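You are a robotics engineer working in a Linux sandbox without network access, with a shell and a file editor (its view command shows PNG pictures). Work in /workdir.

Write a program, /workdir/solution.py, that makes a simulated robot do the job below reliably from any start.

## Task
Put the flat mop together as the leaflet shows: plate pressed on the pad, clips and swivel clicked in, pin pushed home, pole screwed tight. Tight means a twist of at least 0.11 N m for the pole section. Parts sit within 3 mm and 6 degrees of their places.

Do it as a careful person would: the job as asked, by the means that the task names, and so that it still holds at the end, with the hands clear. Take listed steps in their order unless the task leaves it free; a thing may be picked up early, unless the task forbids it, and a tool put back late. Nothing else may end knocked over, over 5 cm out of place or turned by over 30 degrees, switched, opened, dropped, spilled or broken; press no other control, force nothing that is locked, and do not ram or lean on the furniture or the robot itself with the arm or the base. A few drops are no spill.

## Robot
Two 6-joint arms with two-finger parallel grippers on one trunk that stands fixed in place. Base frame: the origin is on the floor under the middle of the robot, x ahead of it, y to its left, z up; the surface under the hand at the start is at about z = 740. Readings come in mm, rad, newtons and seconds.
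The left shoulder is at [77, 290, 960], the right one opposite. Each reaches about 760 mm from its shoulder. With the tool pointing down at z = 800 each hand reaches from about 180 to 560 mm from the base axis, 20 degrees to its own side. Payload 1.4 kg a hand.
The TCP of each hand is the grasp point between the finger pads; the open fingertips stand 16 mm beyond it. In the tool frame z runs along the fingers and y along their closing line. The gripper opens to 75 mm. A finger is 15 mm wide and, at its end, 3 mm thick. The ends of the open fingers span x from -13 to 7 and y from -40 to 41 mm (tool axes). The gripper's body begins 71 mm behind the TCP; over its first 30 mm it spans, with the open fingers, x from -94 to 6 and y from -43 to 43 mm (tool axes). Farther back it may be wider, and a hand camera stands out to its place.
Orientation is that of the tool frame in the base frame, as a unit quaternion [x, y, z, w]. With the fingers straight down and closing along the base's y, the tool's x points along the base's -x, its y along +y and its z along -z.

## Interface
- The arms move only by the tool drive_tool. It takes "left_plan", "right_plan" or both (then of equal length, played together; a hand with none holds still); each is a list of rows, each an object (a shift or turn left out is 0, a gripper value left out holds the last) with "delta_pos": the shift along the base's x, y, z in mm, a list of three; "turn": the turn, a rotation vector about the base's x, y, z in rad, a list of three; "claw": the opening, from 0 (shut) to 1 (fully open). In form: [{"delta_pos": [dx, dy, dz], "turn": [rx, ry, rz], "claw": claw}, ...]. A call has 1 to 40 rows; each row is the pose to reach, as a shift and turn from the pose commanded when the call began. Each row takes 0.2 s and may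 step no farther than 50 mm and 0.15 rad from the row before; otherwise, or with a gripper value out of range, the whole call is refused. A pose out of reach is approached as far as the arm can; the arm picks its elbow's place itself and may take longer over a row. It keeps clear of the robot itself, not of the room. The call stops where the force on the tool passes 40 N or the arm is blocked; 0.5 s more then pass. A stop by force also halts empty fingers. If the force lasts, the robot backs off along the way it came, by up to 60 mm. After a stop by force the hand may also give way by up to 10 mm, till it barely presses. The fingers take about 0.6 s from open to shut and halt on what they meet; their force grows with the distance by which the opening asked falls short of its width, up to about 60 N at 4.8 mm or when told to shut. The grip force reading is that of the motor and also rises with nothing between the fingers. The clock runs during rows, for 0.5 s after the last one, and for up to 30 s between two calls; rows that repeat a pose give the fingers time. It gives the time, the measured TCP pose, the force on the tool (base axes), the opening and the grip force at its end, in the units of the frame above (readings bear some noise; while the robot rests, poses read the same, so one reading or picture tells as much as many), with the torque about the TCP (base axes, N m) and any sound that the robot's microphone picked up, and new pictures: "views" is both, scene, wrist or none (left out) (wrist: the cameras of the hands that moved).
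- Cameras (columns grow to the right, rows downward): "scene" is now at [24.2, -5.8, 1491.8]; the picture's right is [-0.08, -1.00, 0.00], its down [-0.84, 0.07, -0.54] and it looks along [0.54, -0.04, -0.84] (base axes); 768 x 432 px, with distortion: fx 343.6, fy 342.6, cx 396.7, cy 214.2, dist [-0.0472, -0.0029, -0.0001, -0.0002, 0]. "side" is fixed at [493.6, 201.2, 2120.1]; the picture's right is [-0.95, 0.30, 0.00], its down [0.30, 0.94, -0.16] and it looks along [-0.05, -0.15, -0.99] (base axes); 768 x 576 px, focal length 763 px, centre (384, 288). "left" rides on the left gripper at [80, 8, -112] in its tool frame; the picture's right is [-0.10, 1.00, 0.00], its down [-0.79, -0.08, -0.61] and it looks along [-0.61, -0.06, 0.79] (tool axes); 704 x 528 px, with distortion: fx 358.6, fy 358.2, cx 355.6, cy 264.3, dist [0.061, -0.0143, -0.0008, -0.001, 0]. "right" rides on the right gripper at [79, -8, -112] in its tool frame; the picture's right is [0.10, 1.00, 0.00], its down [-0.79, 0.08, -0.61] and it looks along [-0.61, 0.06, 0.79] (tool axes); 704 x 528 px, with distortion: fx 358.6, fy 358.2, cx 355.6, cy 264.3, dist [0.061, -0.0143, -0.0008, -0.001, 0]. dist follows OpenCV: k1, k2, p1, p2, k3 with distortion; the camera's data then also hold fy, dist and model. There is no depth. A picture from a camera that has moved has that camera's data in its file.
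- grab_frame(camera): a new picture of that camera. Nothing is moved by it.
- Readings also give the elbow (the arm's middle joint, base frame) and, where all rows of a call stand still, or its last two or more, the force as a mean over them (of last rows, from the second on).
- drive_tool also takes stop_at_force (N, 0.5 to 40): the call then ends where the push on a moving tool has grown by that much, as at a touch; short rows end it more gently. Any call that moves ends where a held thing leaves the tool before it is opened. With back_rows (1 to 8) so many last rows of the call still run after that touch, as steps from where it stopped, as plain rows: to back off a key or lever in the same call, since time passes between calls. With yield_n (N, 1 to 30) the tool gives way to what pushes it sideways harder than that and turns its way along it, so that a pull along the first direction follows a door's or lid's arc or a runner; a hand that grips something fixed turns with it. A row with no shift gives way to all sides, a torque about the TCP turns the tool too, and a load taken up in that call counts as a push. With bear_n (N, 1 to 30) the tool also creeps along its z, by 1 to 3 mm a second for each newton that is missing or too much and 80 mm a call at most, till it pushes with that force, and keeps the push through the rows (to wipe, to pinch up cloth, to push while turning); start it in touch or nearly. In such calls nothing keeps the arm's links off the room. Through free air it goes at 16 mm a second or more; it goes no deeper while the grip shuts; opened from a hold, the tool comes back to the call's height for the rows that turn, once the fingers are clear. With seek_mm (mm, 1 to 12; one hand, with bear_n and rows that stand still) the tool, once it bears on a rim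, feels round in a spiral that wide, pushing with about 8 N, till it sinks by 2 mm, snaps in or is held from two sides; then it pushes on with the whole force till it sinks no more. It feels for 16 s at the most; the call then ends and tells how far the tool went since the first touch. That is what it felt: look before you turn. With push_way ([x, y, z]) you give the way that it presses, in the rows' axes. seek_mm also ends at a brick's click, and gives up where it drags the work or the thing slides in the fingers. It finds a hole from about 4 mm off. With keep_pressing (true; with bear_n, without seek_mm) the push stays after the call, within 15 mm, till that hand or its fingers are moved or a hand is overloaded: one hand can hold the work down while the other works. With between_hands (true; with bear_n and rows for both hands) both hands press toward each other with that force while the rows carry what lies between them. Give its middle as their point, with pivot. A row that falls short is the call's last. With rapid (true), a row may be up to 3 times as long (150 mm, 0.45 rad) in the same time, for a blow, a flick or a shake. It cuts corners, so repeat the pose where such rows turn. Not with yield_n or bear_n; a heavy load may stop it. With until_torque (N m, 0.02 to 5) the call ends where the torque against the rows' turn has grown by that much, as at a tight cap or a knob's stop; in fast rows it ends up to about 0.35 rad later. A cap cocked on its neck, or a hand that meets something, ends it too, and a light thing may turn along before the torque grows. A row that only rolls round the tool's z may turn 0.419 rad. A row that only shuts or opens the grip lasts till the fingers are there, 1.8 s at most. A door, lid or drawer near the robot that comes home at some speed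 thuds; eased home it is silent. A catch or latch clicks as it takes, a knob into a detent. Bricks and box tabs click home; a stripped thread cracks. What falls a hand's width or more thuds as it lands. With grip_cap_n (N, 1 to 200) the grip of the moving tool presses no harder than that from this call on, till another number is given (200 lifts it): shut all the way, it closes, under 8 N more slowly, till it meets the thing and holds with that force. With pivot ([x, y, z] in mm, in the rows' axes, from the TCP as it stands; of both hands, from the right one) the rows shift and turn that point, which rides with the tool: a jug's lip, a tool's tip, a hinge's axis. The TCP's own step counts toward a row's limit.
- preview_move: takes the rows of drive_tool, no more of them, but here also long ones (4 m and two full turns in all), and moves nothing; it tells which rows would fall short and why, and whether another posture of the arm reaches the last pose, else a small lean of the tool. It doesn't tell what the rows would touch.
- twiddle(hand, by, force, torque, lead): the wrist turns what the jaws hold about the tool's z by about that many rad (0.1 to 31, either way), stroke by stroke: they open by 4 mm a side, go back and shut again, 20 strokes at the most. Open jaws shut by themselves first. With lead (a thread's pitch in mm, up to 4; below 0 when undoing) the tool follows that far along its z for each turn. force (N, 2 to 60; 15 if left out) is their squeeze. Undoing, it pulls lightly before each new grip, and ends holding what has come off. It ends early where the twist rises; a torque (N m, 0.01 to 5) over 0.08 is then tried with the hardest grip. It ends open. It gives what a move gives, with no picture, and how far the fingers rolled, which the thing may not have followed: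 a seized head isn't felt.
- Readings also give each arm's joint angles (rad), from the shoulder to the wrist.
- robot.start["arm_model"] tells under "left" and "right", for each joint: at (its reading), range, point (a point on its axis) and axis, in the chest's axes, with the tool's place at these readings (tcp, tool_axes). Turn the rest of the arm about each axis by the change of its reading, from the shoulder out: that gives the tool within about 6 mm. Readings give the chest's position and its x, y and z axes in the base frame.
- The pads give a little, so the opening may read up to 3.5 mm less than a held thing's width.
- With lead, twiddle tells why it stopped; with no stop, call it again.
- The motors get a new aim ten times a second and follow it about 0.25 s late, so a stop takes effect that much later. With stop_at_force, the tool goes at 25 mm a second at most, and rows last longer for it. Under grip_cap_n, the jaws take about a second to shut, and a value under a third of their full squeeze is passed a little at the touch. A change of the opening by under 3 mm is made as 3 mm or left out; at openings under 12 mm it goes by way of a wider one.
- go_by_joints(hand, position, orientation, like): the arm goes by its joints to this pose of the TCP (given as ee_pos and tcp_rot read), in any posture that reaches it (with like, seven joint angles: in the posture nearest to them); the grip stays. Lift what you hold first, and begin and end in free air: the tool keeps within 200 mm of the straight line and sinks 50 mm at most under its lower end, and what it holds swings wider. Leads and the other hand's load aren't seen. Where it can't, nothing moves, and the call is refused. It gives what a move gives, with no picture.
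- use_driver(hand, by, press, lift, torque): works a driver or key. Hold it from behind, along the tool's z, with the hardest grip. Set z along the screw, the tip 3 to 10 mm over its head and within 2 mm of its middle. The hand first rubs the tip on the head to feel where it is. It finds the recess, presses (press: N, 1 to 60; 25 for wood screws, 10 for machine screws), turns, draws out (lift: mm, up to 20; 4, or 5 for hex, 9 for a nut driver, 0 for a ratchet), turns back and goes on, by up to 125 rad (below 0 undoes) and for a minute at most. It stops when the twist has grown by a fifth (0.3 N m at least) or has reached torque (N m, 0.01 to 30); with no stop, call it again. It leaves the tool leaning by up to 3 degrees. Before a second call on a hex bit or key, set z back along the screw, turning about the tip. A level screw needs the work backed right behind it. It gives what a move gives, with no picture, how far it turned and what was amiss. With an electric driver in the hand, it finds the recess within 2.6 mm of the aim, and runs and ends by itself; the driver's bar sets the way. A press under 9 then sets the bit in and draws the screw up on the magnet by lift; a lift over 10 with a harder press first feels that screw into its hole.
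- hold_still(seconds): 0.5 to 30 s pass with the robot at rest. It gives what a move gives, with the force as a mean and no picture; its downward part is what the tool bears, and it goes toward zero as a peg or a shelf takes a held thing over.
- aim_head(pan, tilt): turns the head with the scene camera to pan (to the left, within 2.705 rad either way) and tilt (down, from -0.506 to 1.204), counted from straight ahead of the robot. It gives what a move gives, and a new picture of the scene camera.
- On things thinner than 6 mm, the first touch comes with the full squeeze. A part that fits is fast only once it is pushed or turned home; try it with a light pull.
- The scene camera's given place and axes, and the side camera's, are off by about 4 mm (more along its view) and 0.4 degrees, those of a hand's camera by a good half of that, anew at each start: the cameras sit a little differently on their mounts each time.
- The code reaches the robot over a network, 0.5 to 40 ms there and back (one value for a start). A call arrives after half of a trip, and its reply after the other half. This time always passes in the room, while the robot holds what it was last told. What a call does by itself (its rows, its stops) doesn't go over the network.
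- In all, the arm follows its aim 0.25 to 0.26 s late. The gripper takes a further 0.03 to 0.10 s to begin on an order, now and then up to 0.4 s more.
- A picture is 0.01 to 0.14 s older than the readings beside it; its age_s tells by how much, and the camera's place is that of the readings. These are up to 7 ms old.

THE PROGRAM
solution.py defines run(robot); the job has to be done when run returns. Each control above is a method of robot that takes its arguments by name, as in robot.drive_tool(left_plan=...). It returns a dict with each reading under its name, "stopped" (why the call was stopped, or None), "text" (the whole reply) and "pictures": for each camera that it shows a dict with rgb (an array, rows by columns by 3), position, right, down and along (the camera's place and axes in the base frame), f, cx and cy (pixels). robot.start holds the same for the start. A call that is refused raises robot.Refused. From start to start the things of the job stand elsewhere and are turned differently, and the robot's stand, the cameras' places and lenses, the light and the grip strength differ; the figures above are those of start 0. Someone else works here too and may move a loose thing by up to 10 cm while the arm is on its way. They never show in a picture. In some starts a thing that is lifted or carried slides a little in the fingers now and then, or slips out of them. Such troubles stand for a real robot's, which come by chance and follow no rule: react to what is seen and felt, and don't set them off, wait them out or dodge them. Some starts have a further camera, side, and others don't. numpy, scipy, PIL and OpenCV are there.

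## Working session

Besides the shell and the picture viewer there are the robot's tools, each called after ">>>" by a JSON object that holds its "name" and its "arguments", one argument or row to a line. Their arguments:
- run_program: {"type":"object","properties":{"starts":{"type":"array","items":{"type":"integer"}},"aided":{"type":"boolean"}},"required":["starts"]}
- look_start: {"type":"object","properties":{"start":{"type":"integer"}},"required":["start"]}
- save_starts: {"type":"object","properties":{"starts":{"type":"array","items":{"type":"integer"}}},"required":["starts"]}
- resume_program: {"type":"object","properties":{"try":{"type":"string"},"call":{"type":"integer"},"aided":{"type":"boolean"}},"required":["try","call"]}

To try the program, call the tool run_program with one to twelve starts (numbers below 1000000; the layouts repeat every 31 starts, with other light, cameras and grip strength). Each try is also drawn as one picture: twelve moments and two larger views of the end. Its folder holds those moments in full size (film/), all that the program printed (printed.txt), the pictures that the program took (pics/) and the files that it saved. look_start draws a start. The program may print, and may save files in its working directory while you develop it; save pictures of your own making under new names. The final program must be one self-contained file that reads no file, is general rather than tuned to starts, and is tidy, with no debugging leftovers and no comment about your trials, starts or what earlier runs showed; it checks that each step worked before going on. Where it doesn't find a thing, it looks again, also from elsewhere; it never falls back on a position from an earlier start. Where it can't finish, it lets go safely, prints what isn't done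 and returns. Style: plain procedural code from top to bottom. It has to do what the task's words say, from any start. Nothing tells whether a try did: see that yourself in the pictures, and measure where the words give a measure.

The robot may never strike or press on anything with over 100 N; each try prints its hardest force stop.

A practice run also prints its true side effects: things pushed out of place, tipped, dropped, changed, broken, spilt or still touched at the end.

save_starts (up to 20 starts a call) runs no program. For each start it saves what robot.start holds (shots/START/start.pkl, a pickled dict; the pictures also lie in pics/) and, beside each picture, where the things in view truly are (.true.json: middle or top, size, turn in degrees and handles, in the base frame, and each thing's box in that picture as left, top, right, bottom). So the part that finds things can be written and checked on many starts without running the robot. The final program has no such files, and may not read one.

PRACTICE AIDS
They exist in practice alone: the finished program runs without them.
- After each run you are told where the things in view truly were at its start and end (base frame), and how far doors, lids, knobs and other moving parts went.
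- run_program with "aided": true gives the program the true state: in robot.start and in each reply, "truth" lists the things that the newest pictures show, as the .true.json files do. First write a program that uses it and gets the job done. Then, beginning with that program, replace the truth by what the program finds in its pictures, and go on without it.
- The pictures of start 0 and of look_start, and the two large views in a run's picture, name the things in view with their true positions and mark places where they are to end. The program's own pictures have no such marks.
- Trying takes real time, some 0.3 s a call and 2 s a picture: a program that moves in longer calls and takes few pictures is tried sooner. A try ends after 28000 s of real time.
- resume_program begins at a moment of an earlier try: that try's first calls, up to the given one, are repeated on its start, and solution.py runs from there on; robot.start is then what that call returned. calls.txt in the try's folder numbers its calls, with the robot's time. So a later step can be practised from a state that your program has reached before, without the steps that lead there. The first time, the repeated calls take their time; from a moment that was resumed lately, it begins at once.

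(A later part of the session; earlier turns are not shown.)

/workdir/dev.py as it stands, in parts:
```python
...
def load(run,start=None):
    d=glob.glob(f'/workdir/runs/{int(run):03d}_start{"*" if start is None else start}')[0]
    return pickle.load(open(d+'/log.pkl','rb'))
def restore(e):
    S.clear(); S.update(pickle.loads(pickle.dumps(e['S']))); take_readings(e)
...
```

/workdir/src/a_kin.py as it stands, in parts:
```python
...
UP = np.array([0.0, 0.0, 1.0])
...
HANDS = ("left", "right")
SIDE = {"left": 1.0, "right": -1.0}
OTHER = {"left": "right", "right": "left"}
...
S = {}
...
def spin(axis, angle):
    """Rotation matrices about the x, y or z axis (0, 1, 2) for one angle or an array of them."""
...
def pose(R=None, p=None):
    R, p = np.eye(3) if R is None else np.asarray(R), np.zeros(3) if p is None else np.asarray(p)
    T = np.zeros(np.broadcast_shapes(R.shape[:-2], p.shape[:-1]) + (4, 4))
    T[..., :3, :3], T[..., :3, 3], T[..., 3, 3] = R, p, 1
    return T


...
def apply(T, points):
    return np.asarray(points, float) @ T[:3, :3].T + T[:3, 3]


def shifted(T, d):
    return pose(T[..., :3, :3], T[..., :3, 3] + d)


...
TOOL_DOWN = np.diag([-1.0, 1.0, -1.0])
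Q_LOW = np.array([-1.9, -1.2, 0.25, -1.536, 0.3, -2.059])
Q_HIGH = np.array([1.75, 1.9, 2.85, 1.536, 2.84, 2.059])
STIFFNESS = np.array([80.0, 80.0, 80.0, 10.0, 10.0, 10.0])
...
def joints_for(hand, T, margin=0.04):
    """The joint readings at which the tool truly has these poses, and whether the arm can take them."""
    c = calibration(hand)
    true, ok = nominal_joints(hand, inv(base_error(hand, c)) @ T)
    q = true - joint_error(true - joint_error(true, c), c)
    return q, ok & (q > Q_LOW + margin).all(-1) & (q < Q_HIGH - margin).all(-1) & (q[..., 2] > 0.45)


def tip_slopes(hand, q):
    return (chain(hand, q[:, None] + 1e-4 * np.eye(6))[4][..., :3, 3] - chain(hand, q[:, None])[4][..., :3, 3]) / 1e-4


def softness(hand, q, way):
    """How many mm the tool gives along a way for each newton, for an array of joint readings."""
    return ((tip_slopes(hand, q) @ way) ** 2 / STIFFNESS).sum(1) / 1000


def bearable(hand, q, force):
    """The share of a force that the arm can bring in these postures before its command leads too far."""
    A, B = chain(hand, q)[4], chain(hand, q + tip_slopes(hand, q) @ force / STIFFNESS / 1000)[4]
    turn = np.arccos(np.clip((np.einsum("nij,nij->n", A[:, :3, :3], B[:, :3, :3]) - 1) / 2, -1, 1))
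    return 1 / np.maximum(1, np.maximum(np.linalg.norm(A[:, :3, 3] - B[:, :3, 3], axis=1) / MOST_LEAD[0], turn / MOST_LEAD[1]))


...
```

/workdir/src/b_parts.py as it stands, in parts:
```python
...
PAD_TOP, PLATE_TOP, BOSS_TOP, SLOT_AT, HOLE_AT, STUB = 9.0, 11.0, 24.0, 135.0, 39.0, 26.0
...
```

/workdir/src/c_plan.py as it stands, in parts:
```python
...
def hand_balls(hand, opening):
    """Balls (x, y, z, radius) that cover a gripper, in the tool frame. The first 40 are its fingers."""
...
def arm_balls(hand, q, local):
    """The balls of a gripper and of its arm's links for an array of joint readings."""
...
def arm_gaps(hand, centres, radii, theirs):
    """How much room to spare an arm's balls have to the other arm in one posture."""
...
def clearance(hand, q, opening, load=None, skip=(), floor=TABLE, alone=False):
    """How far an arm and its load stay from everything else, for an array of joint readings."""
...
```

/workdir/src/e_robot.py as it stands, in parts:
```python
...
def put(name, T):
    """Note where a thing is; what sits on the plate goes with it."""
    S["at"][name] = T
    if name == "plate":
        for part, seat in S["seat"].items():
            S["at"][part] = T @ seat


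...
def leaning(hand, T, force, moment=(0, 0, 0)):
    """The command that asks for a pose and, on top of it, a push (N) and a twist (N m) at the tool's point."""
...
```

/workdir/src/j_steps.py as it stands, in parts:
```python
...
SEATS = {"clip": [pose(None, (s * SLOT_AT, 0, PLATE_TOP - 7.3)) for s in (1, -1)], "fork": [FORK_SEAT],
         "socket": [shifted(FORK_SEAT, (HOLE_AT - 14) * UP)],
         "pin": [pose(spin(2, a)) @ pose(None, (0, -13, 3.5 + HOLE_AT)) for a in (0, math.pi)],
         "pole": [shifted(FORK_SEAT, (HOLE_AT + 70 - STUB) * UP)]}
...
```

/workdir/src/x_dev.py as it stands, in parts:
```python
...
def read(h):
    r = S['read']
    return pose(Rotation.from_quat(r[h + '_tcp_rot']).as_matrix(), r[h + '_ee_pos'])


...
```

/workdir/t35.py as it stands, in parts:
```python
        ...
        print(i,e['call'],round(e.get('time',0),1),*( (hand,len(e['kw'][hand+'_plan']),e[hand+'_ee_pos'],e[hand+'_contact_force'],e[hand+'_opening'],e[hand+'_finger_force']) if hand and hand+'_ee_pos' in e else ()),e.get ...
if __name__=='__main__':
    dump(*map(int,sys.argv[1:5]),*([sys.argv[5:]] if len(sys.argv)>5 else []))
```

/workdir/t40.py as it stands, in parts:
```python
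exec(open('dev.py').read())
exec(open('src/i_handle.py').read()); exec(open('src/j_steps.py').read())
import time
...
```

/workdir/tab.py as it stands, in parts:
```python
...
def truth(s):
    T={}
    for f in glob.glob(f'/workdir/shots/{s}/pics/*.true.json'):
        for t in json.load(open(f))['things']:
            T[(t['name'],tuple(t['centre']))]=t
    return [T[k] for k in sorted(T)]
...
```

```bash
cd /workdir && cat > t50.py <<'EOF'
exec(open('dev.py').read()); exec(open('src/i_handle.py').read()); exec(open('src/j_steps.py').read())
truly=lambda *a:''
import time
L=load(37,5); i=[k for k,e in enumerate(L) if 'socket' in e.get('S',{}).get('seat',{})][5]; restore(L[i])
for n in ('holder','pole','leaflet','pin'): S['at'].pop(n,None)
S['load']=dict.fromkeys(HANDS)
def cands(hand,n=30000):
    rng,plate=S['rng'],S['at']['plate']
    along=rng.uniform(33,100,n)
    tips = apply(plate, np.column_stack([along * np.sign(plate[1, 0] * SIDE[hand]), rng.uniform(-34, 34, n), np.full(n, PLATE_TOP)]))
    R = spin(2, rng.uniform(-math.pi, math.pi, n)) @ spin(1, rng.uniform(0.1, 1.0, n)) @ spin(2, rng.uniform(-math.pi, math.pi, n)) @ TOOL_DOWN
    T = pose(R, tips - R @ (1, 0, 15) + UP * (5.6 * np.abs(R[:, 2, :1]) + 2.8 * np.abs(R[:, 2, 1:2])))
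    q, ok = joints_for(hand, T, 0.1); above, ok2 = joints_for(hand, shifted(T, 25 * UP), 0.05)
    T,q,above,along=(a[ok&ok2] for a in (T,q,above,along))
    ok=np.ones(len(q),bool)
    for postures, skip, least in ((q, ("plate",), 10), (above, (), 10), (q, (), -2)):
        ok[ok]=clearance(hand, postures[ok], 0.0, skip=skip, alone=True) > least
    return T[ok],q[ok],above[ok],along[ok]
def best_for(hand,C,sweep,way,H=24,B=18,gap=10):
    T,q,above,along=C; force=-H*UP-B*way
    share=bearable(hand,q,force); leant = q + share[:, None] * (tip_slopes(hand, q) @ force) / STIFFNESS / 1000
    holding=share*(0.58*H+B)*(1-along/175)+1.6
    best=np.argsort(-holding)
    best=best[((leant>Q_LOW)&(leant<Q_HIGH)).all(1)[best]]
    for chunk in np.array_split(best,max(1,len(best)//300)):
        for postures, theirs in itertools.product((leant, q, above), sweep):
            if len(chunk): chunk=chunk[arm_gaps(hand,*arm_balls(hand,postures[chunk],hand_balls(hand,0.0)),theirs)>gap]
        if len(chunk):
            k=chunk[0]; return holding[k],along[k],share[k],np.degrees(np.arccos(-T[k,2,2]))
    return 0,0,0,0
if __name__=='__main__':
  for x,y,h in eval(sys.argv[1]):
    put('plate',pose(spin(2,h),(x,y,749))); t0=time.time()
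    C={hand:cands(hand) for hand in HANDS}
    print('bench',x,y,h,{k:len(v[0]) for k,v in C.items()})
    for hand in HANDS:
        for seat in SEATS['pin']:
            goal=S['at']['plate']@seat; way=goal[:3,1]; out=[]
            for pitch in (0.3,0.55,0.8,1.0):
                for flip in (1,-1):
                    z=math.sin(pitch)*way-math.cos(pitch)*UP; yy=flip*goal[:3,0]; R=np.column_stack([np.cross(yy,z),yy,z])
                    T=pose(R,apply(goal,(0,-12,2.5))-7*z)
                    q,ok=joints_for(hand,shifted(T,-np.array([[62],[30],[10]])*way),0.07)
                    if not ok.all(): continue
                    if clearance(hand,q,16.0,skip=('pin',),alone=True).min()<1: continue
                    S['opening'][hand]=16.
                    sweep=[leaning(hand,shifted(T,-left*way),f*way) for left,f in ((60,0),(30,0),(14,0),(22,18))]
                    r=best_for(OTHER[hand],C[OTHER[hand]],sweep,way)
                    out.append(f"p{pitch}{'+' if flip>0 else '-'} s{softness(hand,q[1:2],way)[0]:.1f}: {r[0]:.0f}N a{r[1]:.0f} sh{r[2]:.2f} t{r[3]:.0f}")
            if out: print('  ',hand,'way',way[:2].round(1),' | '.join(out))
    print('  time',round(time.time()-t0))
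EOF
timeout 550 python3 t50.py "[(405,20,1.22),(360,20,1.22),(405,0,1.57),(450,0,1.57)]"
```

```text
bench 405 20 1.22 {'left': 5764, 'right': 6693}
   right way [ 0.9 -0.3] p0.3+ s4.3: 16N a48 sh0.64 t50 | p0.55+ s3.5: 18N a51 sh0.71 t52
  time 6
bench 360 20 1.22 {'left': 6329, 'right': 5692}
  time 5
bench 405 0 1.57 {'left': 6431, 'right': 6314}
  time 5
bench 450 0 1.57 {'left': 5666, 'right': 5717}
   left way [ 1. -0.] p0.55- s5.9: 18N a39 sh0.67 t55 | p0.8- s4.7: 18N a39 sh0.67 t55 | p1.0- s3.6: 18N a39 sh0.67 t55
   right way [ 1. -0.] p0.55- s5.8: 17N a81 sh0.88 t47 | p0.8- s4.5: 18N a54 sh0.76 t50 | p1.0- s3.5: 19N a40 sh0.69 t46
  time 5
```

```bash
cd /workdir && grep -n "^Q_LOW\|^Q_HIGH\|^FRICTION\|^STIFF\|^MOST" src/a_kin.py; cat > t51.py <<'EOF'
exec(open('t50.py').read().split("if __name__")[0])
def options(plate):
    out=[]
    for hand in HANDS:
        for seat in SEATS['pin']:
            goal=plate@seat; way=goal[:3,1]
            for pitch in np.arange(-0.6,1.15,0.1):
                for flip in (1,-1):
                    z=math.sin(pitch)*way-math.cos(pitch)*UP; yy=flip*goal[:3,0]; R=np.column_stack([np.cross(yy,z),yy,z])
                    T=pose(R,apply(goal,(0,-12,2.5))-7*z)
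                    q,ok=joints_for(hand,shifted(T,-np.array([[62],[30],[10]])*way),0.07)
                    if not ok.all(): continue
                    c=clearance(hand,q,16.0,skip=('pin',),alone=True).min()
                    if c<1: continue
                    out.append((hand,way,pitch,flip,T,softness(hand,q[1:2],way)[0],bearable(hand,q[1:2],18*way)[0]))
    return out
if __name__=='__main__':
  for h in (0.3,0.6,0.9,1.22,1.57,1.9,2.25):
    for x in (360,405,450,490):
        row=[]
        for y in (-80,0,80):
            put('plate',pose(spin(2,h),(x,y,749)))
            o=options(S['at']['plate']); txt=''
            for hand in HANDS:
                oo=[a for a in o if a[0]==hand]
                if oo:
                    b=min(oo,key=lambda a:a[5]); txt+=f"{hand[0]}[{min(a[2] for a in oo):.1f}..{max(a[2] for a in oo):.1f}] s{b[5]:.1f} b{b[6]:.1f} "
            row.append(f'{txt:56s}')
        print(h,x,*row)
EOF
timeout 550 python3 t51.py
```

```text
120:Q_LOW = np.array([-1.9, -1.2, 0.25, -1.536, 0.3, -2.059])
121:Q_HIGH = np.array([1.75, 1.9, 2.85, 1.536, 2.84, 2.059])
122:STIFFNESS = np.array([80.0, 80.0, 80.0, 10.0, 10.0, 10.0])
123:FRICTION = np.radians([0.2, 0.55, 0.4, 0.27, 0.35, 0.35])
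124:MOST_LEAD = (128.0, 0.345)
0.3 360 l[0.4..1.1] s3.5 b1.0 r[-0.1..1.0] s2.0 b1.0             l[-0.1..1.1] s2.9 b1.0 r[-0.1..1.1] s2.1 b1.0            l[-0.1..1.1] s2.2 b1.0 r[0.3..1.1] s2.4 b1.0            
0.3 405 l[0.4..1.1] s3.4 b1.0 r[-0.1..1.0] s2.4 b1.0             l[0.4..1.1] s2.9 b1.0 r[-0.1..1.1] s2.5 b1.0             l[-0.1..1.1] s2.4 b1.0 r[0.1..1.1] s2.8 b1.0            
0.3 450 l[0.4..1.1] s3.4 b1.0 r[-0.1..1.0] s2.8 b1.0             l[0.4..1.1] s3.0 b1.0 r[-0.1..1.1] s3.0 b1.0             l[0.4..1.1] s2.6 b1.0 r[-0.1..1.1] s3.3 b1.0            
0.3 490 l[0.4..1.1] s3.4 b1.0 r[-0.1..0.9] s3.7 b1.0             l[0.4..1.1] s3.1 b1.0 r[-0.1..1.1] s3.5 b1.0             l[0.4..1.1] s2.9 b1.0 r[0.4..1.1] s3.8 b1.0             
0.6 360 l[0.4..1.1] s4.2 b0.9 r[-0.1..0.9] s2.7 b1.0             l[0.4..0.9] s5.4 b0.8 r[-0.1..1.0] s2.7 b1.0             l[-0.1..0.7] s5.9 b0.7 r[-0.1..1.1] s3.0 b1.0           
0.6 405 l[0.4..1.1] s4.1 b0.9 r[-0.1..0.8] s3.2 b1.0             l[0.4..1.1] s3.8 b1.0 r[-0.1..0.8] s3.5 b1.0             l[-0.1..1.0] s3.8 b1.0 r[-0.1..0.9] s4.2 b1.0           
0.6 450 l[0.4..1.1] s3.9 b0.9 r[-0.1..0.7] s3.7 b1.0             l[0.4..1.1] s3.7 b1.0 r[-0.1..0.6] s5.4 b1.0             l[0.4..1.1] s3.1 b1.0                                   
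0.6 490 l[0.4..1.1] s3.8 b1.0 r[-0.1..0.8] s4.2 b1.0             l[0.4..1.1] s3.6 b1.0                                    l[0.4..1.1] s3.2 b1.0                                   
0.9 360 r[-0.1..0.5] s3.8 b1.0                                   r[-0.1..0.5] s4.5 b1.0                                   l[-0.1..-0.0] s7.4 b0.6 r[-0.1..0.5] s5.3 b1.0          
0.9 405 l[0.4..1.1] s4.1 b0.9 r[-0.1..1.0] s2.6 b1.0             l[0.4..1.0] s5.0 b0.8 r[-0.1..0.9] s3.3 b1.0             l[-0.1..0.8] s6.2 b0.7 r[-0.1..-0.0] s6.1 b1.0          
0.9 450 l[0.4..1.1] s4.1 b0.9 r[-0.1..1.1] s2.4 b1.0             l[0.4..1.1] s4.3 b0.9 r[-0.1..1.0] s3.4 b1.0             l[0.4..1.0] s4.8 b0.8                                   
0.9 490 l[0.4..1.1] s4.0 b0.9 r[-0.1..1.1] s2.7 b1.0             l[0.4..1.1] s4.2 b0.9 r[-0.1..1.0] s3.8 b1.0             l[0.4..1.1] s4.0 b0.9                                   
1.22 360 r[-0.1..0.3] s4.5 b1.0                                   l[-0.1..-0.1] s7.2 b0.7 r[-0.1..0.2] s4.8 b1.0           l[-0.1..0.1] s6.8 b0.7 r[-0.1..-0.0] s5.4 b1.0          
1.22 405 l[0.4..0.4] s6.9 b0.7 r[-0.1..0.6] s2.6 b1.0             l[0.4..0.4] s7.3 b0.7 r[-0.1..0.6] s3.2 b1.0             l[-0.1..0.4] s7.4 b0.6 r[-0.1..0.6] s4.0 b1.0           
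1.22 450 l[0.4..1.1] s3.6 b1.0 r[-0.1..1.1] s2.0 b1.0             l[0.4..1.1] s3.8 b1.0 r[-0.0..1.1] s2.6 b1.0             l[0.4..1.0] s4.8 b0.8 r[-0.0..1.1] s3.4 b1.0            
1.22 490 l[0.4..1.1] s3.7 b1.0 r[0.4..1.1] s2.9 b1.0              l[0.4..1.1] s3.9 b1.0 r[0.1..1.1] s2.6 b1.0              l[0.4..1.1] s4.2 b0.9 r[0.2..1.1] s3.4 b1.0             
1.57 360 r[-0.1..0.1] s6.6 b0.7                                   l[-0.1..-0.0] s6.7 b0.7 r[-0.1..-0.1] s6.8 b0.7          l[-0.1..0.1] s6.7 b0.7                                  
1.57 405 r[-0.1..-0.0] s6.9 b0.7                                                                                           l[-0.1..-0.0] s6.9 b0.7                                 
1.57 450 l[0.4..1.1] s3.5 b1.0 r[0.4..1.1] s3.0 b1.0              l[0.4..1.1] s3.1 b1.0 r[0.4..1.1] s3.0 b1.0              l[0.4..1.1] s3.1 b1.0 r[0.4..1.1] s3.3 b1.0             
1.57 490 l[0.4..1.1] s3.6 b1.0 r[0.4..1.1] s3.2 b1.0              l[0.4..1.1] s3.3 b1.0 r[0.4..1.1] s3.2 b1.0              l[0.4..1.1] s3.3 b1.0 r[0.4..1.1] s3.5 b1.0             
1.9 360 l[-0.1..-0.1] s5.7 b1.0 r[-0.1..0.1] s6.8 b0.7           l[-0.1..0.1] s5.1 b1.0 r[-0.1..-0.1] s7.1 b0.7           l[-0.1..0.3] s5.5 b0.9                                  
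1.9 405 l[-0.1..0.5] s4.4 b1.0 r[-0.1..0.4] s7.3 b0.6            l[-0.1..0.6] s3.3 b1.0 r[0.4..0.4] s7.2 b0.7             l[-0.1..0.6] s2.7 b1.0 r[0.4..0.4] s6.8 b0.7            
1.9 450 l[-0.1..1.1] s3.5 b1.0 r[0.4..1.0] s4.8 b0.8             l[0.1..1.1] s2.7 b1.0 r[0.4..1.1] s3.7 b1.0              l[-0.1..1.1] s2.8 b1.0 r[0.4..1.1] s3.5 b1.0            
1.9 490 l[0.2..1.1] s3.5 b1.0 r[0.4..1.1] s4.2 b0.9              l[0.3..1.1] s2.6 b1.0 r[0.4..1.1] s3.9 b1.0              l[0.4..1.1] s3.0 b1.0 r[0.4..1.1] s3.6 b1.0             
2.25 360 l[-0.1..0.6] s5.3 b1.0 r[-0.1..-0.0] s7.3 b0.6           l[-0.1..0.5] s4.4 b1.0                                   l[-0.1..0.5] s4.1 b1.0                                  
2.25 405 l[-0.1..0.4] s6.2 b1.0 r[-0.1..0.8] s6.4 b0.7            l[-0.1..0.9] s3.2 b1.0 r[0.4..1.0] s5.1 b0.8             l[-0.1..1.0] s2.5 b1.0 r[0.4..1.1] s4.1 b0.9            
2.25 450 r[0.4..1.0] s4.9 b0.8                                    l[-0.1..1.0] s3.4 b1.0 r[0.4..1.1] s4.4 b0.9             l[-0.1..1.1] s2.5 b1.0 r[0.4..1.1] s4.2 b0.9            
2.25 490 r[0.4..1.1] s4.2 b0.9                                    l[-0.1..1.0] s3.9 b1.0 r[0.4..1.1] s4.3 b0.9             l[-0.1..1.1] s2.7 b1.0 r[0.4..1.1] s4.1 b0.9            
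```

```bash
cd /workdir && cat tab.py | head -20; python3 tab.py | cut -c1-210 | head -34; grep -h "\] bench" runs/03[5-7]*/printed.txt | cut -c1-100
```

```text
import json,glob,pickle,sys
def truth(s):
    T={}
    for f in glob.glob(f'/workdir/shots/{s}/pics/*.true.json'):
        for t in json.load(open(f))['things']:
            T[(t['name'],tuple(t['centre']))]=t
    return [T[k] for k in sorted(T)]
if __name__=='__main__':
  ab={'end clip':'clip','hinge pin':'pin','mop leaflet':'leaf','mop pad':'pad','mop parts holder':'hold','mop plate':'plate','pole section':'pole','pole socket':'SOCK','swivel fork':'fork'}
  for s in range(31):
    o=f'{s:2d} '
    for t in truth(s):
        if t['name'] in('mop leaflet','mop parts holder'): continue
        c=t['centre']
        o+=f"{ab[t['name']]}({c[0]:.0f},{c[1]:.0f}"+(f",{c[2]:.0f},t{t['tilt']}" if t['name']=='pole socket' or (t['tilt'] not in (0,90)) else '')+(f",y{t['yaw']:.0f}" if t['name'] in('mop pad','mop plate') else '')+") "
    print(o)
 0 clip(396,226) clip(539,362) pin(327,-330) pad(515,-30,y-90) plate(352,-10,y-82) pole(508,-353) SOCK(485,-92,791,t0) fork(476,206) 
 1 clip(269,143) clip(501,179) pin(233,-350) pad(452,-125,y-95) plate(252,-83,y-85) pole(325,-470) SOCK(311,-317,782,t0) fork(353,156) 
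 2 clip(303,447) clip(559,294) pin(349,-328) pad(504,46,y103) plate(335,-13,y-89) pole(449,-341) SOCK(453,-73,782,t0) fork(436,327) 
 3 clip(265,194) clip(335,376) pin(524,-323) pad(422,-52,y-99) plate(242,-43,y-97) pole(341,-396) SOCK(438,-520,782,t0) fork(455,202) 
 4 clip(257,358) clip(315,411) pin(219,-156) pad(432,26,y93) plate(265,102,y-92) pole(442,-287) SOCK(292,-196,782,t0) fork(467,267) 
 5 clip(479,292) clip(573,246) pin(633,-11) pad(503,24,y-89) plate(364,4,y-89) pole(510,-315) SOCK(501,37,791,t0) fork(363,303) 
 6 clip(326,300) clip(343,146) pin(295,-503) pad(510,-115,y-98) plate(314,-120,y-84) pole(475,-440) SOCK(464,-161,791,t0) fork(486,183) 
 7 clip(348,302) clip(484,413) pin(350,-240) pad(523,58,y-83) plate(334,76,y-90) pole(499,-265) SOCK(617,-258,782,t0) fork(462,308) 
 8 clip(408,342) clip(444,261) pin(484,-367) pad(646,-30,y104) plate(443,-7,y-77) pole(609,-401) SOCK(393,-232,782,t0) fork(594,200) 
 9 clip(326,311) clip(430,413) pin(292,-197) pad(522,16,y106) plate(304,90,y-86) pole(530,-352) SOCK(432,-22,782,t0) fork(575,314) 
10 clip(306,364) clip(380,285) pin(278,-290) pad(534,151,y-91) plate(352,-35,y86) pole(561,-235) SOCK(623,-247,782,t0) fork(504,410) 
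11 clip(271,63) clip(528,52) pin(398,-549) pad(394,-91,y-90) plate(243,-152,y-92) pole(429,-450) SOCK(352,-86,791,t0) fork(397,213) 
12 clip(348,321) clip(497,478) pin(327,-307) pad(452,75,y-95) plate(289,-3,y-87) pole(510,-300) SOCK(346,-9,763,t66) fork(459,321) 
13 clip(257,278) clip(443,195) pin(314,-385) pad(401,-52,y-90) plate(245,-15,y78) pole(442,-468) SOCK(337,-328,782,t0) fork(401,316) 
14 clip(184,-76) clip(339,324) pin(541,-473) pad(419,-19,y-98) plate(266,-88,y-88) pole(389,-356) SOCK(303,-349,782,t0) fork(256,138) 
15 clip(367,319) clip(630,106) pin(316,-485) pad(476,-134,y-94) plate(326,-98,y-91) pole(477,-453) SOCK(545,-496,782,t0) fork(387,184) 
16 clip(470,317) clip(568,335) pin(519,-392) pad(516,50,y91) plate(373,33,y-85) pole(494,-304) SOCK(602,-177,782,t0) fork(462,447) 
17 clip(408,92) clip(509,234) pin(403,-373) pad(538,-150,y78) plate(340,-124,y-90) pole(591,-480) SOCK(568,-244,791,t0) fork(489,124) 
18 clip(389,372) clip(556,155) pin(199,-183) pad(447,-55,y-91) plate(259,154,y81) pole(498,-380) SOCK(233,-343,782,t0) fork(394,174) 
19 clip(263,431) clip(534,0) pin(320,-246) pad(418,35,y-91) plate(283,-30,y-93) pole(489,-354) SOCK(439,29,791,t0) fork(423,343) 
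20 clip(523,94) clip(698,159) pin(409,-426) pad(489,-146,y-84) plate(340,-106,y-91) pole(603,-469) SOCK(443,-493,782,t0) fork(593,102) 
21 clip(304,349) clip(449,140) pin(313,-362) pad(478,-74,y-91) plate(324,5,y-87) pole(525,-404) SOCK(397,-360,782,t0) fork(553,162) 
22 clip(388,227) clip(481,342) pin(379,-284) pad(586,-11,y-91) plate(412,-39,y-83) pole(661,-393) SOCK(422,-359,782,t0) fork(517,254) 
23 clip(300,336) clip(352,238) pin(254,-94) pad(415,20,y-90) plate(219,121,y-86) pole(412,-296) SOCK(512,-67,782,t0) fork(393,343) 
24 clip(308,422) clip(434,292) pin(352,-261) pad(486,38,y73) plate(295,-40,y92) pole(482,-313) SOCK(521,57,791,t0) fork(584,307) 
25 clip(462,348) clip(555,290) pin(461,-210) pad(534,64,y-85) plate(359,179,y-87) pole(569,-315) SOCK(462,-283,782,t0) fork(677,419) 
26 clip(252,204) clip(340,308) pin(292,-342) pad(415,-30,y-90) plate(263,-109,y-84) pole(464,-388) SOCK(372,-81,791,t0) fork(566,-69) 
27 clip(333,390) clip(415,393) pin(462,-218) pad(552,-5,y-86) plate(334,150,y87) pole(620,-350) SOCK(353,-254,782,t0) fork(501,370) 
28 clip(264,373) clip(448,228) pin(556,-331) pad(419,-40,y-88) plate(275,24,y-85) pole(327,-355) SOCK(415,-455,782,t0) fork(460,350) 
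29 clip(270,205) clip(393,367) pin(507,-401) pad(511,93,y-87) plate(373,97,y-92) pole(441,-285) SOCK(238,-189,782,t0) fork(509,326) 
30 clip(254,516) clip(382,343) pin(376,-196) pad(427,101,y89) plate(261,31,y-84) pole(515,-278) SOCK(189,-199,782,t0) fork(240,352) 
[93 t=184] bench [405.  20. 749.] 69.90085100596043 0.06907756371787227
[143 t=241] bench [390. -40. 749.] 69.90085100596043 2.5558139529100603
[58 t=108] bench [405.  60. 749.] 69.90085100596043 1.0747479227328127
[77 t=134] bench [405. -20. 749.] 69.90085100596043 1.638087686686329
[57 t=102] bench [405. -40. 749.] 69.90085100596043 2.0768051607346956
[76 t=138] bench [375. -20. 749.] 69.90085100596043 2.3546399613358724
[92 t=158] bench [405. -20. 749.] 69.90085100596043 1.6076790000343635
[83 t=169] bench [405.  20. 749.] 69.90085100596043 0.11875453899716125
[70 t=123] bench [405. -20. 749.] 69.90085100596043 1.7737174194481644
[99 t=155] bench [405.  40. 749.] 69.90085100596043 1.3367374425302463
[86 t=153] bench [405.  20. 749.] 69.90085100596043 0.1623069290458969
[80 t=137] bench [420. -20. 749.] 69.90085100596043 2.4710877951012185
[68 t=121] bench [405.  20. 749.] 78.49521793292277 1.3610827981769869
[67 t=128] bench [360.  60. 749.] 69.90085100596043 3.342586051011914
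```

```bash
cd /workdir && python3 - <<'EOF'
from tab import truth
for s in range(31):
    o=f'{s:2d} '
    for t in truth(s):
        if t['name'] in('mop leaflet','mop parts holder','mop pad'):
            c=t['centre']; o+=f"{t['name'].split()[-1]}({c[0]:.0f},{c[1]:.0f},y{t['yaw']:.0f}) "
    print(o)
EOF
cat src/g_find.py
```

```text
 0 pad(515,-30,y-90) holder(516,-313,y-101) 
 1 leaflet(674,-219,y-87) pad(452,-125,y-95) holder(323,-430,y-87) 
 2 pad(504,46,y103) holder(467,-305,y-117) 
 3 leaflet(656,-17,y-89) pad(422,-52,y-99) holder(363,-363,y-124) 
 4 leaflet(692,16,y-89) pad(432,26,y93) holder(437,-247,y-83) 
 5 pad(503,24,y-89) holder(500,-276,y-75) 
 6 pad(510,-115,y-98) holder(451,-408,y-53) 
 7 pad(523,58,y-83) holder(484,-228,y-68) 
 8 pad(646,-30,y104) holder(612,-361,y-94) 
 9 pad(522,16,y106) holder(532,-312,y-93) 
10 pad(534,151,y-91) holder(549,-196,y-72) 
11 leaflet(647,-229,y-89) pad(394,-91,y-90) holder(422,-411,y-80) 
12 leaflet(733,176,y-86) pad(452,75,y-95) holder(510,-260,y-89) 
13 pad(401,-52,y-90) holder(444,-428,y-94) 
14 leaflet(662,-23,y-79) pad(419,-19,y-98) holder(403,-318,y-110) 
15 leaflet(733,-174,y-78) pad(476,-134,y-94) holder(476,-413,y-89) 
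16 pad(516,50,y91) holder(483,-265,y-75) 
17 leaflet(760,-46,y-94) pad(538,-150,y78) holder(608,-444,y-116) 
18 pad(447,-55,y-91) holder(517,-345,y-118) 
19 pad(418,35,y-91) holder(501,-317,y-108) 
20 pad(489,-146,y-84) 
21 leaflet(732,-14,y-98) pad(478,-74,y-91) holder(515,-365,y-76) 
22 pad(586,-11,y-91) 
23 pad(415,20,y-90) holder(394,-260,y-63) 
24 pad(486,38,y73) holder(485,-273,y-94) 
25 pad(534,64,y-85) holder(561,-276,y-78) 
26 leaflet(716,-109,y-93) pad(415,-30,y-90) holder(471,-349,y-99) 
27 pad(552,-5,y-86) 
28 leaflet(662,-44,y-101) pad(419,-40,y-88) holder(313,-317,y-70) 
29 leaflet(706,94,y-87) pad(511,93,y-87) holder(463,-252,y-123) 
30 leaflet(694,154,y-87) pad(427,101,y89) holder(519,-238,y-97) 


# ---------------------------------------------------------------- close looks and calibration
# Every close look at the resting plate refines the arms' calibration (a Kalman filter whose last three
# states are the plate's shift and turn on the table).

JOINT_NOISE = np.radians([0.2, 0.15, 0.15, 0.25, 0.2, 0.2])


def mop_pieces(*without):
    return [(FORMS["plate"], np.eye(4))] + [(form_of(name), seat) for name, seat in S["seat"].items() if name not in ("pad", *without)]


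def plate_may_have_moved(mm=30.0, degrees=10.0):
    S["P"][28:, 28:] += np.diag([mm, mm, math.radians(degrees)]) ** 2


def plate_height():
    return TABLE + (PAD_TOP if "pad" in S["seat"] else 0)


def plate_error(hand, seen, x):
    """The twist from where the plate should lie to where a camera's sight of it puts it, and its slope in the states."""
    def error(x):
        lying = nudged(level(S["at"]["plate"], plate_height()), np.r_[x[28:30], 0, 0, 0, x[30]])
        return twist(tool_at(hand, S["q"][hand], x) @ S["mount"][hand] @ seen, lying)

    at = error(x)
    return at, np.array([error(x + 1e-5 * step) - at for step in np.eye(len(x))]).T / 1e-5


def arm_noise(hand, point):
    J = jacobian(hand, S["q"][hand])
    J[:3] -= skew(point - tool(hand)[:3, 3]) @ J[3:]
    return J @ np.diag(JOINT_NOISE ** 2) @ J.T + np.linalg.inv(belief(0.5, 0.1))


def sight_plate(view):
    """Fit the resting plate in a hand's view and learn from it. Gives the fit, in the frame of the corrected view."""
    hand, expected = view["hand"], S["at"]["plate"]
    H = plate_error(hand, inv(view["T"]) @ expected, S["x"])[1]
    noise = arm_noise(hand, expected[:3, 3])
    cov, best = H @ S["P"] @ H.T + 2 * noise, None
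    wide = np.sqrt(np.trace(cov[:3, :3])) > 8
    for attempt in range(8 if wide else 3):
        start = nudged(expected, S["rng"].multivariate_normal(np.zeros(6), cov) * min(attempt, 0.6))
        result = fit([view], [body(mop_pieces(), expected, np.linalg.inv(cov), start)], surroundings("plate", *S["seat"]),
                     (40, 28, 20, 14, 10, 7, 5, 3, 2, 2) if wide or attempt else (12, 8, 5, 3, 2, 2))[0]
        best = result if best is None or result["score"] > best["score"] else best
        if best["score"] > 0.72:
            break
    if best["score"] < 0.45 or best["count"] < 40:
        return None
    seen, x = inv(view["T"]) @ best["T"], S["x"]
    repeats = sum(np.abs(q - S["q"][hand]).max() < 0.2 for q in S["used"].setdefault(hand, []))
    noise = (noise + 0.4 * np.linalg.inv(best["info"] + belief(100, 30))) * (1 + repeats) ** 2
    for _ in range(3):
        error, H = plate_error(hand, seen, x)
        error = error + H @ (S["x"] - x)
        spread = H @ S["P"] @ H.T + noise
        K = S["P"] @ H.T @ np.linalg.inv(spread)
        x = S["x"] - K @ error
    best["surprise"] = error @ np.linalg.solve(spread, error)
    if best["surprise"] < 40:
        S["used"][hand].append(S["q"][hand])
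        put("plate", nudged(level(expected, plate_height()), np.r_[x[28:30], 0, 0, 0, x[30]]))
        S["x"], S["P"] = np.r_[x[:28], 0, 0, 0], S["P"] - K @ H @ S["P"]
        view["T"] = tool(hand) @ S["mount"][hand]
    return dict(best, T=view["T"] @ seen)


def viewpoint(hand, point, name, distance=(190, 260), roll=None, avoid=(), slope=(50, 88), room=22, toward=None):
    """A clear posture from which a hand's camera sees a point, unlike the sight lines in `avoid`."""
    rng, n = S["rng"], 900
    down, azimuth = np.radians(rng.uniform(*slope, n)), rng.uniform(-math.pi, math.pi, n)
    sight = np.column_stack([np.cos(down) * np.cos(azimuth), np.cos(down) * np.sin(azimuth), -np.sin(down)])
    far = rng.uniform(distance[0], distance[1] + 150, n)
    R = spin(2, azimuth) @ spin(1, down + math.pi / 2) @ spin(2, rng.uniform(-math.pi, math.pi, n)) @ spin(0, -0.22)
    T = pose(R, point - sight * far[:, None]) @ inv(S["mount"][hand])
    q, ok = joints_for(hand, T, 0.12)
    cost = np.maximum(0, far - distance[1]) / 40 + 2 * np.abs(down - math.radians(sum(slope) / 2))
    cost += 0.4 * np.abs(q - S["q"][hand])[:, 3:].sum(1) if roll is None else 3 * np.abs(q[:, 5] - roll)
    if toward is not None:
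        cost += 5 * (1 - np.cos(azimuth - math.atan2(toward[1], toward[0])))
    for line in avoid:
        cost += 4 * np.maximum(0, sight @ line - 0.8) / 0.2
    best = np.flatnonzero(ok)[np.argsort(cost[ok])][:120]
    if len(best):
        best = best[clearance(hand, q[best], 75, floor=TABLE + 15, alone=OTHER[hand] not in S["busy"]) > room]
    blockers = [(form, U) for form, U in surroundings(name, "pad", "plate")] + [({"solids": [SHELF]}, np.eye(4))]
    for k in best:
        eye = point - sight[k] * far[k]
        if not any(crosses(form["solids"], apply(inv(U), eye), apply(inv(U), point)[None], 6, 0.8)[0] for form, U in blockers):
            return q[k], sight[k]
    return None, None


def align_camera(hand, views):
    """Correct where a hand's camera sits, by how it sees the open fingers."""
    fits = [fit_one(dict(view, T=S["mount"][hand], free=np.ones_like(view["free"])), finger_edges(hand), np.eye(4),
                    belief(2.2, 0.25), reaches=(14, 14, 10, 7, 5, 3, 2, 2)) for view in views]
    best = max(fits, key=lambda result: result["score"])
    if best["score"] > 0.55:
        S["mount"][hand] = inv(best["T"]) @ S["mount"][hand]


def calibrate(hand):
    """Look at the plate from three postures to learn how this arm differs from its readings."""
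    learnt, lines, shots = 0, [], []
    for roll in (-1.2, 0.0, 1.2, -0.6, 0.6):
        q, line = viewpoint(hand, S["at"]["plate"][:3, 3], "plate", (240, 320), roll, lines, (40, 85), 40)
        if q is not None and learnt < 3:
            travel(hand, q, 75.0)
            lines.append(line)
            shots.append(hand_view(hand))
            if len(shots) == 1:
                mount = S["mount"][hand]
            S["mount"][hand] = mount
            align_camera(hand, shots)
            shots[-1]["T"] = tool(hand) @ S["mount"][hand]
            result = spot_plate(shots[-1])
            learnt += result is not None
            note(hand, 'calibrate', result and (round(result['score'], 2), round(result['surprise'], 1)))
    if learnt < 2:
        raise Trouble(f"the {hand} camera doesn't find the plate")


def plate_lies_flat():
    return abs(S["at"]["plate"][2, 3] - plate_height()) < 4 and S["at"]["plate"][2, 2] > math.cos(0.03)


def leaning_plate(view, T):
    """Fit the plate where it lies on other things."""
    prior = belief((10, 10, 8), (6, 3, 4), T[:3, :3])
    starts = [T] + [nudged(T, S["rng"].multivariate_normal(np.zeros(6), 0.5 * np.linalg.inv(prior))) for _ in range(5)]
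    best = max((fit([view], [body(mop_pieces(), T, prior, start)], surroundings("plate", *S["seat"]), (20, 14, 10, 7, 5, 3, 2, 2))[0]
                for start in starts), key=lambda result: result["score"])
    note('leaning plate', round(best['score'], 2), round(best['count']), best['T'][2])
    if best["score"] < 0.55 or best["count"] < 40:
        return None
    put("plate", best["T"])
    return best


def spot_plate(view):
    """Find the resting plate in a hand's view, also if it has been moved or leans on something."""
    before = S["at"]["plate"]
    result = sight_plate(view) if plate_lies_flat() else leaning_plate(view, before)
    if result is not None and result.get("surprise", 0) < 40:
        return result
    found = result or search(view, "plate", before[:3, 3], 200, apart=S["seat"])
    if not found or found.get("match", 1) < 0.25:
        return None
    T = level(nearest_twin("plate", found["T"], before), plate_height())
    put("plate", T)
    plate_may_have_moved()
    result = sight_plate(view)
    if result is None or result["surprise"] >= 40:
        result = leaning_plate(view, shifted(T, 6 * UP))
    if result is None:
        put("plate", before)
    return result


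def spot(view, name):
    """Find a resting thing in a hand's view, first where it was and then round there, and note its place."""
    if name == "plate":
        return spot_plate(view)
    T, result = S["at"][name], None
    if name in S["seen"] or name in ("pad", "holder", "pole"):
        result = fit_one(view, form_of(name), T, belief((5, 5, 2), (1, 1, 5)), surroundings(name), (14, 10, 7, 5, 3, 2, 2))
    if result is None or result["score"] < 0.62:
        found = search(view, name, apply(T, middle_of(name)), 160, [rest_like(name, T)])
        if found and found["match"] > 0.25 and (result is None or found["score"] > result["score"] + 0.08):
            result = dict(found, T=nearest_twin(name, found["T"], T))
    note('spot', name, result and (round(result['score'], 2), round(result['count']), round(result.get('match', 9), 2), twist(result['T'], T) * (1, 1, 1, 57, 57, 57)))
    if result is None or result["score"] < 0.4 or result["count"] < 15:
        return None
    put(name, result["T"])
    S["seen"].add(name)
    return result


def hands_by_distance(point):
    return sorted(HANDS, key=lambda hand: np.linalg.norm((point - arm_base(hand))[:2]))


def close_view(name, point, distance, slope, lines, toward=None):
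    """A hand's view of a point from another side than the sight lines so far, or None."""
    for hand in hands_by_distance(point):
        q, line = viewpoint(hand, point, name, distance, avoid=lines, slope=slope, toward=toward)
        if q is not None:
            travel(hand, q, 75.0)
            lines.append(line)
            return hand_view(hand)
    return None


def glance(name):
    """Look at a resting thing from close by, from another side if need be. Tells whether it is there."""
    lines = []
    for _ in range(3):
        view = close_view(name, apply(S["at"][name], middle_of(name)), (190, 240) if name in SMALL_PARTS else (280, 340),
                          (30, 60) if name in ("socket", "pole") else (50, 85), lines)
        if view and spot(view, name):
            return True
    return False


def inspect(name):
    """Make sure how a thing lies. If it isn't where it was, the head looks for it, and then the hands do."""
    for stage in range(4):
        if stage == 1:
            look_round()
        elif stage > 1:
            hunt(name)
        if examine(name) if name in S["upset"] and kind_of(name) in RESTS else glance(name):
            S["upset"].discard(name)
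            return
        S["upset"].add(name)
    raise Trouble(f"the {kind_of(name)} can't be found")


def examine(name):
    """Tell from three sides how a thing lies that has fallen or been knocked. Tells whether it is there."""
    point, lines = apply(S["at"][name], middle_of(name)), []
    views = [close_view(name, point, (280, 340) if name == "pole" else (180, 240), slope, lines) for slope in ((55, 80), (32, 52), (32, 52))]
    views = [view for view in views if view]
    masks, best = [own_pixels(view, name) for view in views], None
    starts = [T for rest in rests_of(name) for view in views for _, T, _ in candidates(view, name, point, 70, [rest])[:2]] + [S["at"][name]]
    if name == "pole":
        starts += [T @ pose(spin(0, math.pi), 2 * middle_of(name)) for T in starts if T[2, 2] < 0.9]
    for T in starts:
        for lean in (1.5, 14):
            loose = [dict(view, loose=belief(1.5, 0.2)) for view in views]
            result = fit(loose, [body([(form_of(name), np.eye(4))], T, belief((10, 10, 2 + lean / 2), (lean, lean, 12)))],
                         surroundings(name), (20, 14, 10, 7, 5, 3, 2, 2))[0]
            cover = np.mean([overlap(view, name, result["T"], *mask) for view, mask in zip(loose, masks)])
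            result.update(cover=cover, merit=result["score"] + 1.5 * cover - 0.06 * (lean > 2))
            best = result if best is None or result["merit"] > best["merit"] else best
    note('examine', name, len(views), best and (round(best['score'], 2), round(best['cover'], 2), best['T'][2, :3], apply(best['T'], middle_of(name))), truly(kind_of(name)))
    if best is None or best["score"] < (0.3 if best["cover"] > 0.3 else 0.55):
        return False
    put(name, best["T"])
    S["seen"].add(name)
    return True


def hunt(name):
    """Search the table with the hands' cameras for a thing that the head's camera doesn't find."""
    overview, near = S["overview"], S["at"][name][:3, 3] if name in S["at"] else None
    grid = np.array([(x, y, TABLE + 25) for x in range(160, 721, 20) for y in range(-600, 601, 20)], float)
    grid = grid[table_margin(grid) > 0]
    uv = np.clip(project(overview, grid).round().astype(int), 0, np.array(overview["free"].shape[::-1]) - 1)
    hidden = (silhouette(overview, TALL, 3) | (overview["free"] == 0))[uv[:, 1], uv[:, 0]]
    chance = 0.02 + hidden * (grid[:, 0] < 660) + (0 if near is None else 4 * np.exp(-(np.linalg.norm(grid - near, axis=1) / 120) ** 2))
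    chance *= gaps(grid[:, None], np.zeros(1), obstacles((name,)), 45.0) > 0
    covered = np.linalg.norm(grid[:, None] - grid, axis=2) < 110
    for _ in range(20):
        point = grid[(covered @ chance).argmax()]
        chance *= np.where(np.linalg.norm(grid - point, axis=1) < 110, 0.05, 1)
        hand = hands_by_distance(point)[0]
        q, _ = viewpoint(hand, point, name, (280, 340), slope=(45, 88))
        if q is not None:
            travel(hand, q, 75.0)
            found = search(hand_view(hand), name, apart=S["seat"] if name == "plate" else ())
            note('hunt', name, point, found and (round(found['match'], 2), round(found['score'], 2)))
            if found and found["match"] > 0.4 and found["score"] > 0.35:
                put(name, found["T"])
                return
    raise Trouble(f"the {kind_of(name)} can't be found")


def look_round():
    """Park both arms and find the loose things anew with the head's camera; what it doesn't see well keeps its place."""
    for hand in HANDS:
        park(hand)
    before = dict(S["at"])
    names = [name for name in THINGS if name not in S["seat"] and (name != "plate" or not S["seat"] or name in S["upset"])]
    matches = survey(head_view(), names)
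    note('look round', {name: round(matches.get(name, 0), 2) for name in names}, S['upset'])
    for name in (name for name in names if name in before):
        T = S["at"].get(name)
        moved = T is not None and np.linalg.norm(apply(T, middle_of(name)) - apply(before[name], middle_of(name))) > 16
        if T is None or not (name in S["upset"] or (moved and matches[name] > 0.5)):
            put(name, before[name])
        elif name == "plate":
            put(name, level(nearest_twin(name, T, before[name]), plate_height()))
            plate_may_have_moved(10, 2)
        elif rest_like(name, before[name]) is not rest_like(name, T):
            S["upset"].add(name)
    S["seen"].clear()


SMALL_PARTS = ("socket", "pin", "fork", "clip1", "clip2")
PARTS = ("plate", "pad", "pole", "socket", "pin", "fork", "clip1", "clip2")
THINGS = ("leaflet", "plate", "pad", "holder", "pole", "socket", "pin", "fork", "clip1", "clip2")
```

```bash
cd /workdir && cat > t52.py <<'EOF'
exec(open('t51.py').read().split("if __name__=='__main__':\n  for h")[0])
for h in eval(sys.argv[1]):
    for x in (400,440,480):
        row=[]
        for y in (-70,0,70):
            put('plate',pose(spin(2,h),(x,y,749)))
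            o=options(S['at']['plate']); txt=''
            for hand in HANDS:
                oo=sorted([a for a in o if a[0]==hand],key=lambda a:a[5])
                oo=[a for a in oo if a[2]<0.95 and a[6]>0.85][:6:2]
                if oo:
                    C=cands(OTHER[hand],20000); res=[]
                    for _,way,pitch,flip,T,s,b in oo:
                        S['opening'][hand]=16.
                        sweep=[leaning(hand,shifted(T,-left*way),f*way) for left,f in ((60,0),(30,0),(14,0),(22,18))]
                        res.append((*best_for(OTHER[hand],C,sweep,way),pitch,s))
                    r=max(res); txt+=f"{hand[0]} {r[0]:.0f}N a{r[1]:.0f} p{r[4]:.1f} s{r[5]:.1f} "
            row.append(f'{txt:44s}')
        print(h,x,*row,flush=True)
EOF
(timeout 560 python3 t52.py "(0.3,0.6,0.9,1.22)" > o1.txt &  timeout 560 python3 t52.py "(1.4,1.57,1.9,2.25)" > o2.txt; wait); cat o1.txt o2.txt
```

```text
0.3 400 l 26N a33 p0.9 s4.5 r 27N a33 p0.9 s2.6      l 26N a42 p0.9 s4.0 r 27N a33 p0.9 s2.7      l 24N a51 p0.9 s3.5 r 27N a35 p0.9 s2.9     
0.3 440 l 23N a36 p0.9 s4.5 r 27N a34 p0.5 s4.0      l 24N a50 p0.9 s4.1 r 27N a35 p0.7 s3.6      l 25N a44 p0.9 s3.6 r 27N a34 p0.9 s3.3     
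0.3 480 l 24N a52 p0.9 s4.5 r 27N a37 p0.7 s3.9      l 26N a38 p0.9 s4.1 r 27N a36 p0.7 s4.1      l 24N a48 p0.9 s3.8 r 26N a39 p0.9 s3.8     
0.6 400 r 0N a0 p0.7 s3.5                            r 27N a37 p0.4 s4.6                          l 26N a42 p0.9 s4.6 r 27N a37 p0.6 s4.4     
0.6 440 r 26N a39 p0.5 s4.6                          r 25N a46 p0.5 s4.8                          l 26N a41 p0.9 s4.5 r 19N a79 p-0.0 s6.2    
0.6 480 r 0N a0 p0.6 s4.2                                                                         l 23N a56 p0.9 s4.4                         
0.9 400 r 13N a64 p0.8 s2.7                          r 9N a98 p0.4 s4.4                           r 12N a89 p-0.1 s6.0                        
0.9 440 r 11N a81 p0.5 s3.7                          r 0N a0 p0.9 s3.3                                                                        
0.9 480 r 8N a90 p0.9 s2.9                           r 0N a0 p0.9 s3.5                                                                        
1.22 400 r 16N a59 p0.5 s3.0                          r 16N a53 p0.5 s3.5                          r 16N a48 p0.5 s4.2                         
1.22 440 l 24N a53 p0.9 s4.8 r 16N a51 p0.6 s2.9      r 16N a43 p0.8 s2.8                          r 16N a55 p0.8 s3.5                         
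1.22 480 r 13N a53 p0.7 s2.8                          r 14N a69 p0.9 s2.7                          r 15N a62 p0.9 s3.5                         
1.4 400                                              r 18N a57 p0.4 s3.8                          r 19N a64 p0.4 s4.2                         
1.4 440 l 23N a40 p0.9 s4.4 r 15N a54 p0.9 s3.6      l 21N a41 p0.9 s4.4 r 16N a62 p0.9 s3.8      r 18N a61 p0.7 s3.4                         
1.4 480 l 21N a36 p0.9 s4.6 r 12N a59 p0.9 s3.9      l 18N a54 p0.9 s4.7 r 16N a35 p0.9 s4.1      r 16N a61 p0.5 s6.1                         
1.57 400                                                                                                                                       
1.57 440 l 20N a43 p0.8 s4.8 r 17N a60 p0.9 s4.0      l 18N a42 p0.9 s4.1 r 18N a59 p0.9 s3.9      l 17N a66 p0.9 s4.1 r 21N a49 p0.9 s4.2     
1.57 480 l 19N a49 p0.9 s4.5 r 15N a57 p0.9 s4.3      l 16N a42 p0.9 s4.3 r 17N a37 p0.9 s4.2      l 14N a54 p0.9 s4.4 r 19N a51 p0.9 s4.3     
1.9 400 l 17N a69 p0.5 s4.3                          l 18N a58 p0.5 s3.6                          l 17N a46 p0.5 s3.1                         
1.9 440 l 17N a62 p0.8 s3.6                          l 17N a51 p0.8 s2.9                          l 15N a55 p0.9 s3.7 r 26N a44 p0.9 s4.6     
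1.9 480 l 16N a64 p0.9 s3.5                          l 14N a68 p0.9 s2.8                          l 12N a66 p0.9 s3.9                         
2.25 400 l 11N a93 p-0.0 s6.0                         l 9N a97 p0.6 s4.0                           l 12N a63 p0.8 s2.8                         
2.25 440                                              l 0N a0 p0.9 s3.4                            l 10N a95 p0.9 s2.7                         
2.25 480                                              l 0N a0 p0.9 s3.6                            l 8N a89 p0.7 s3.5                          
```

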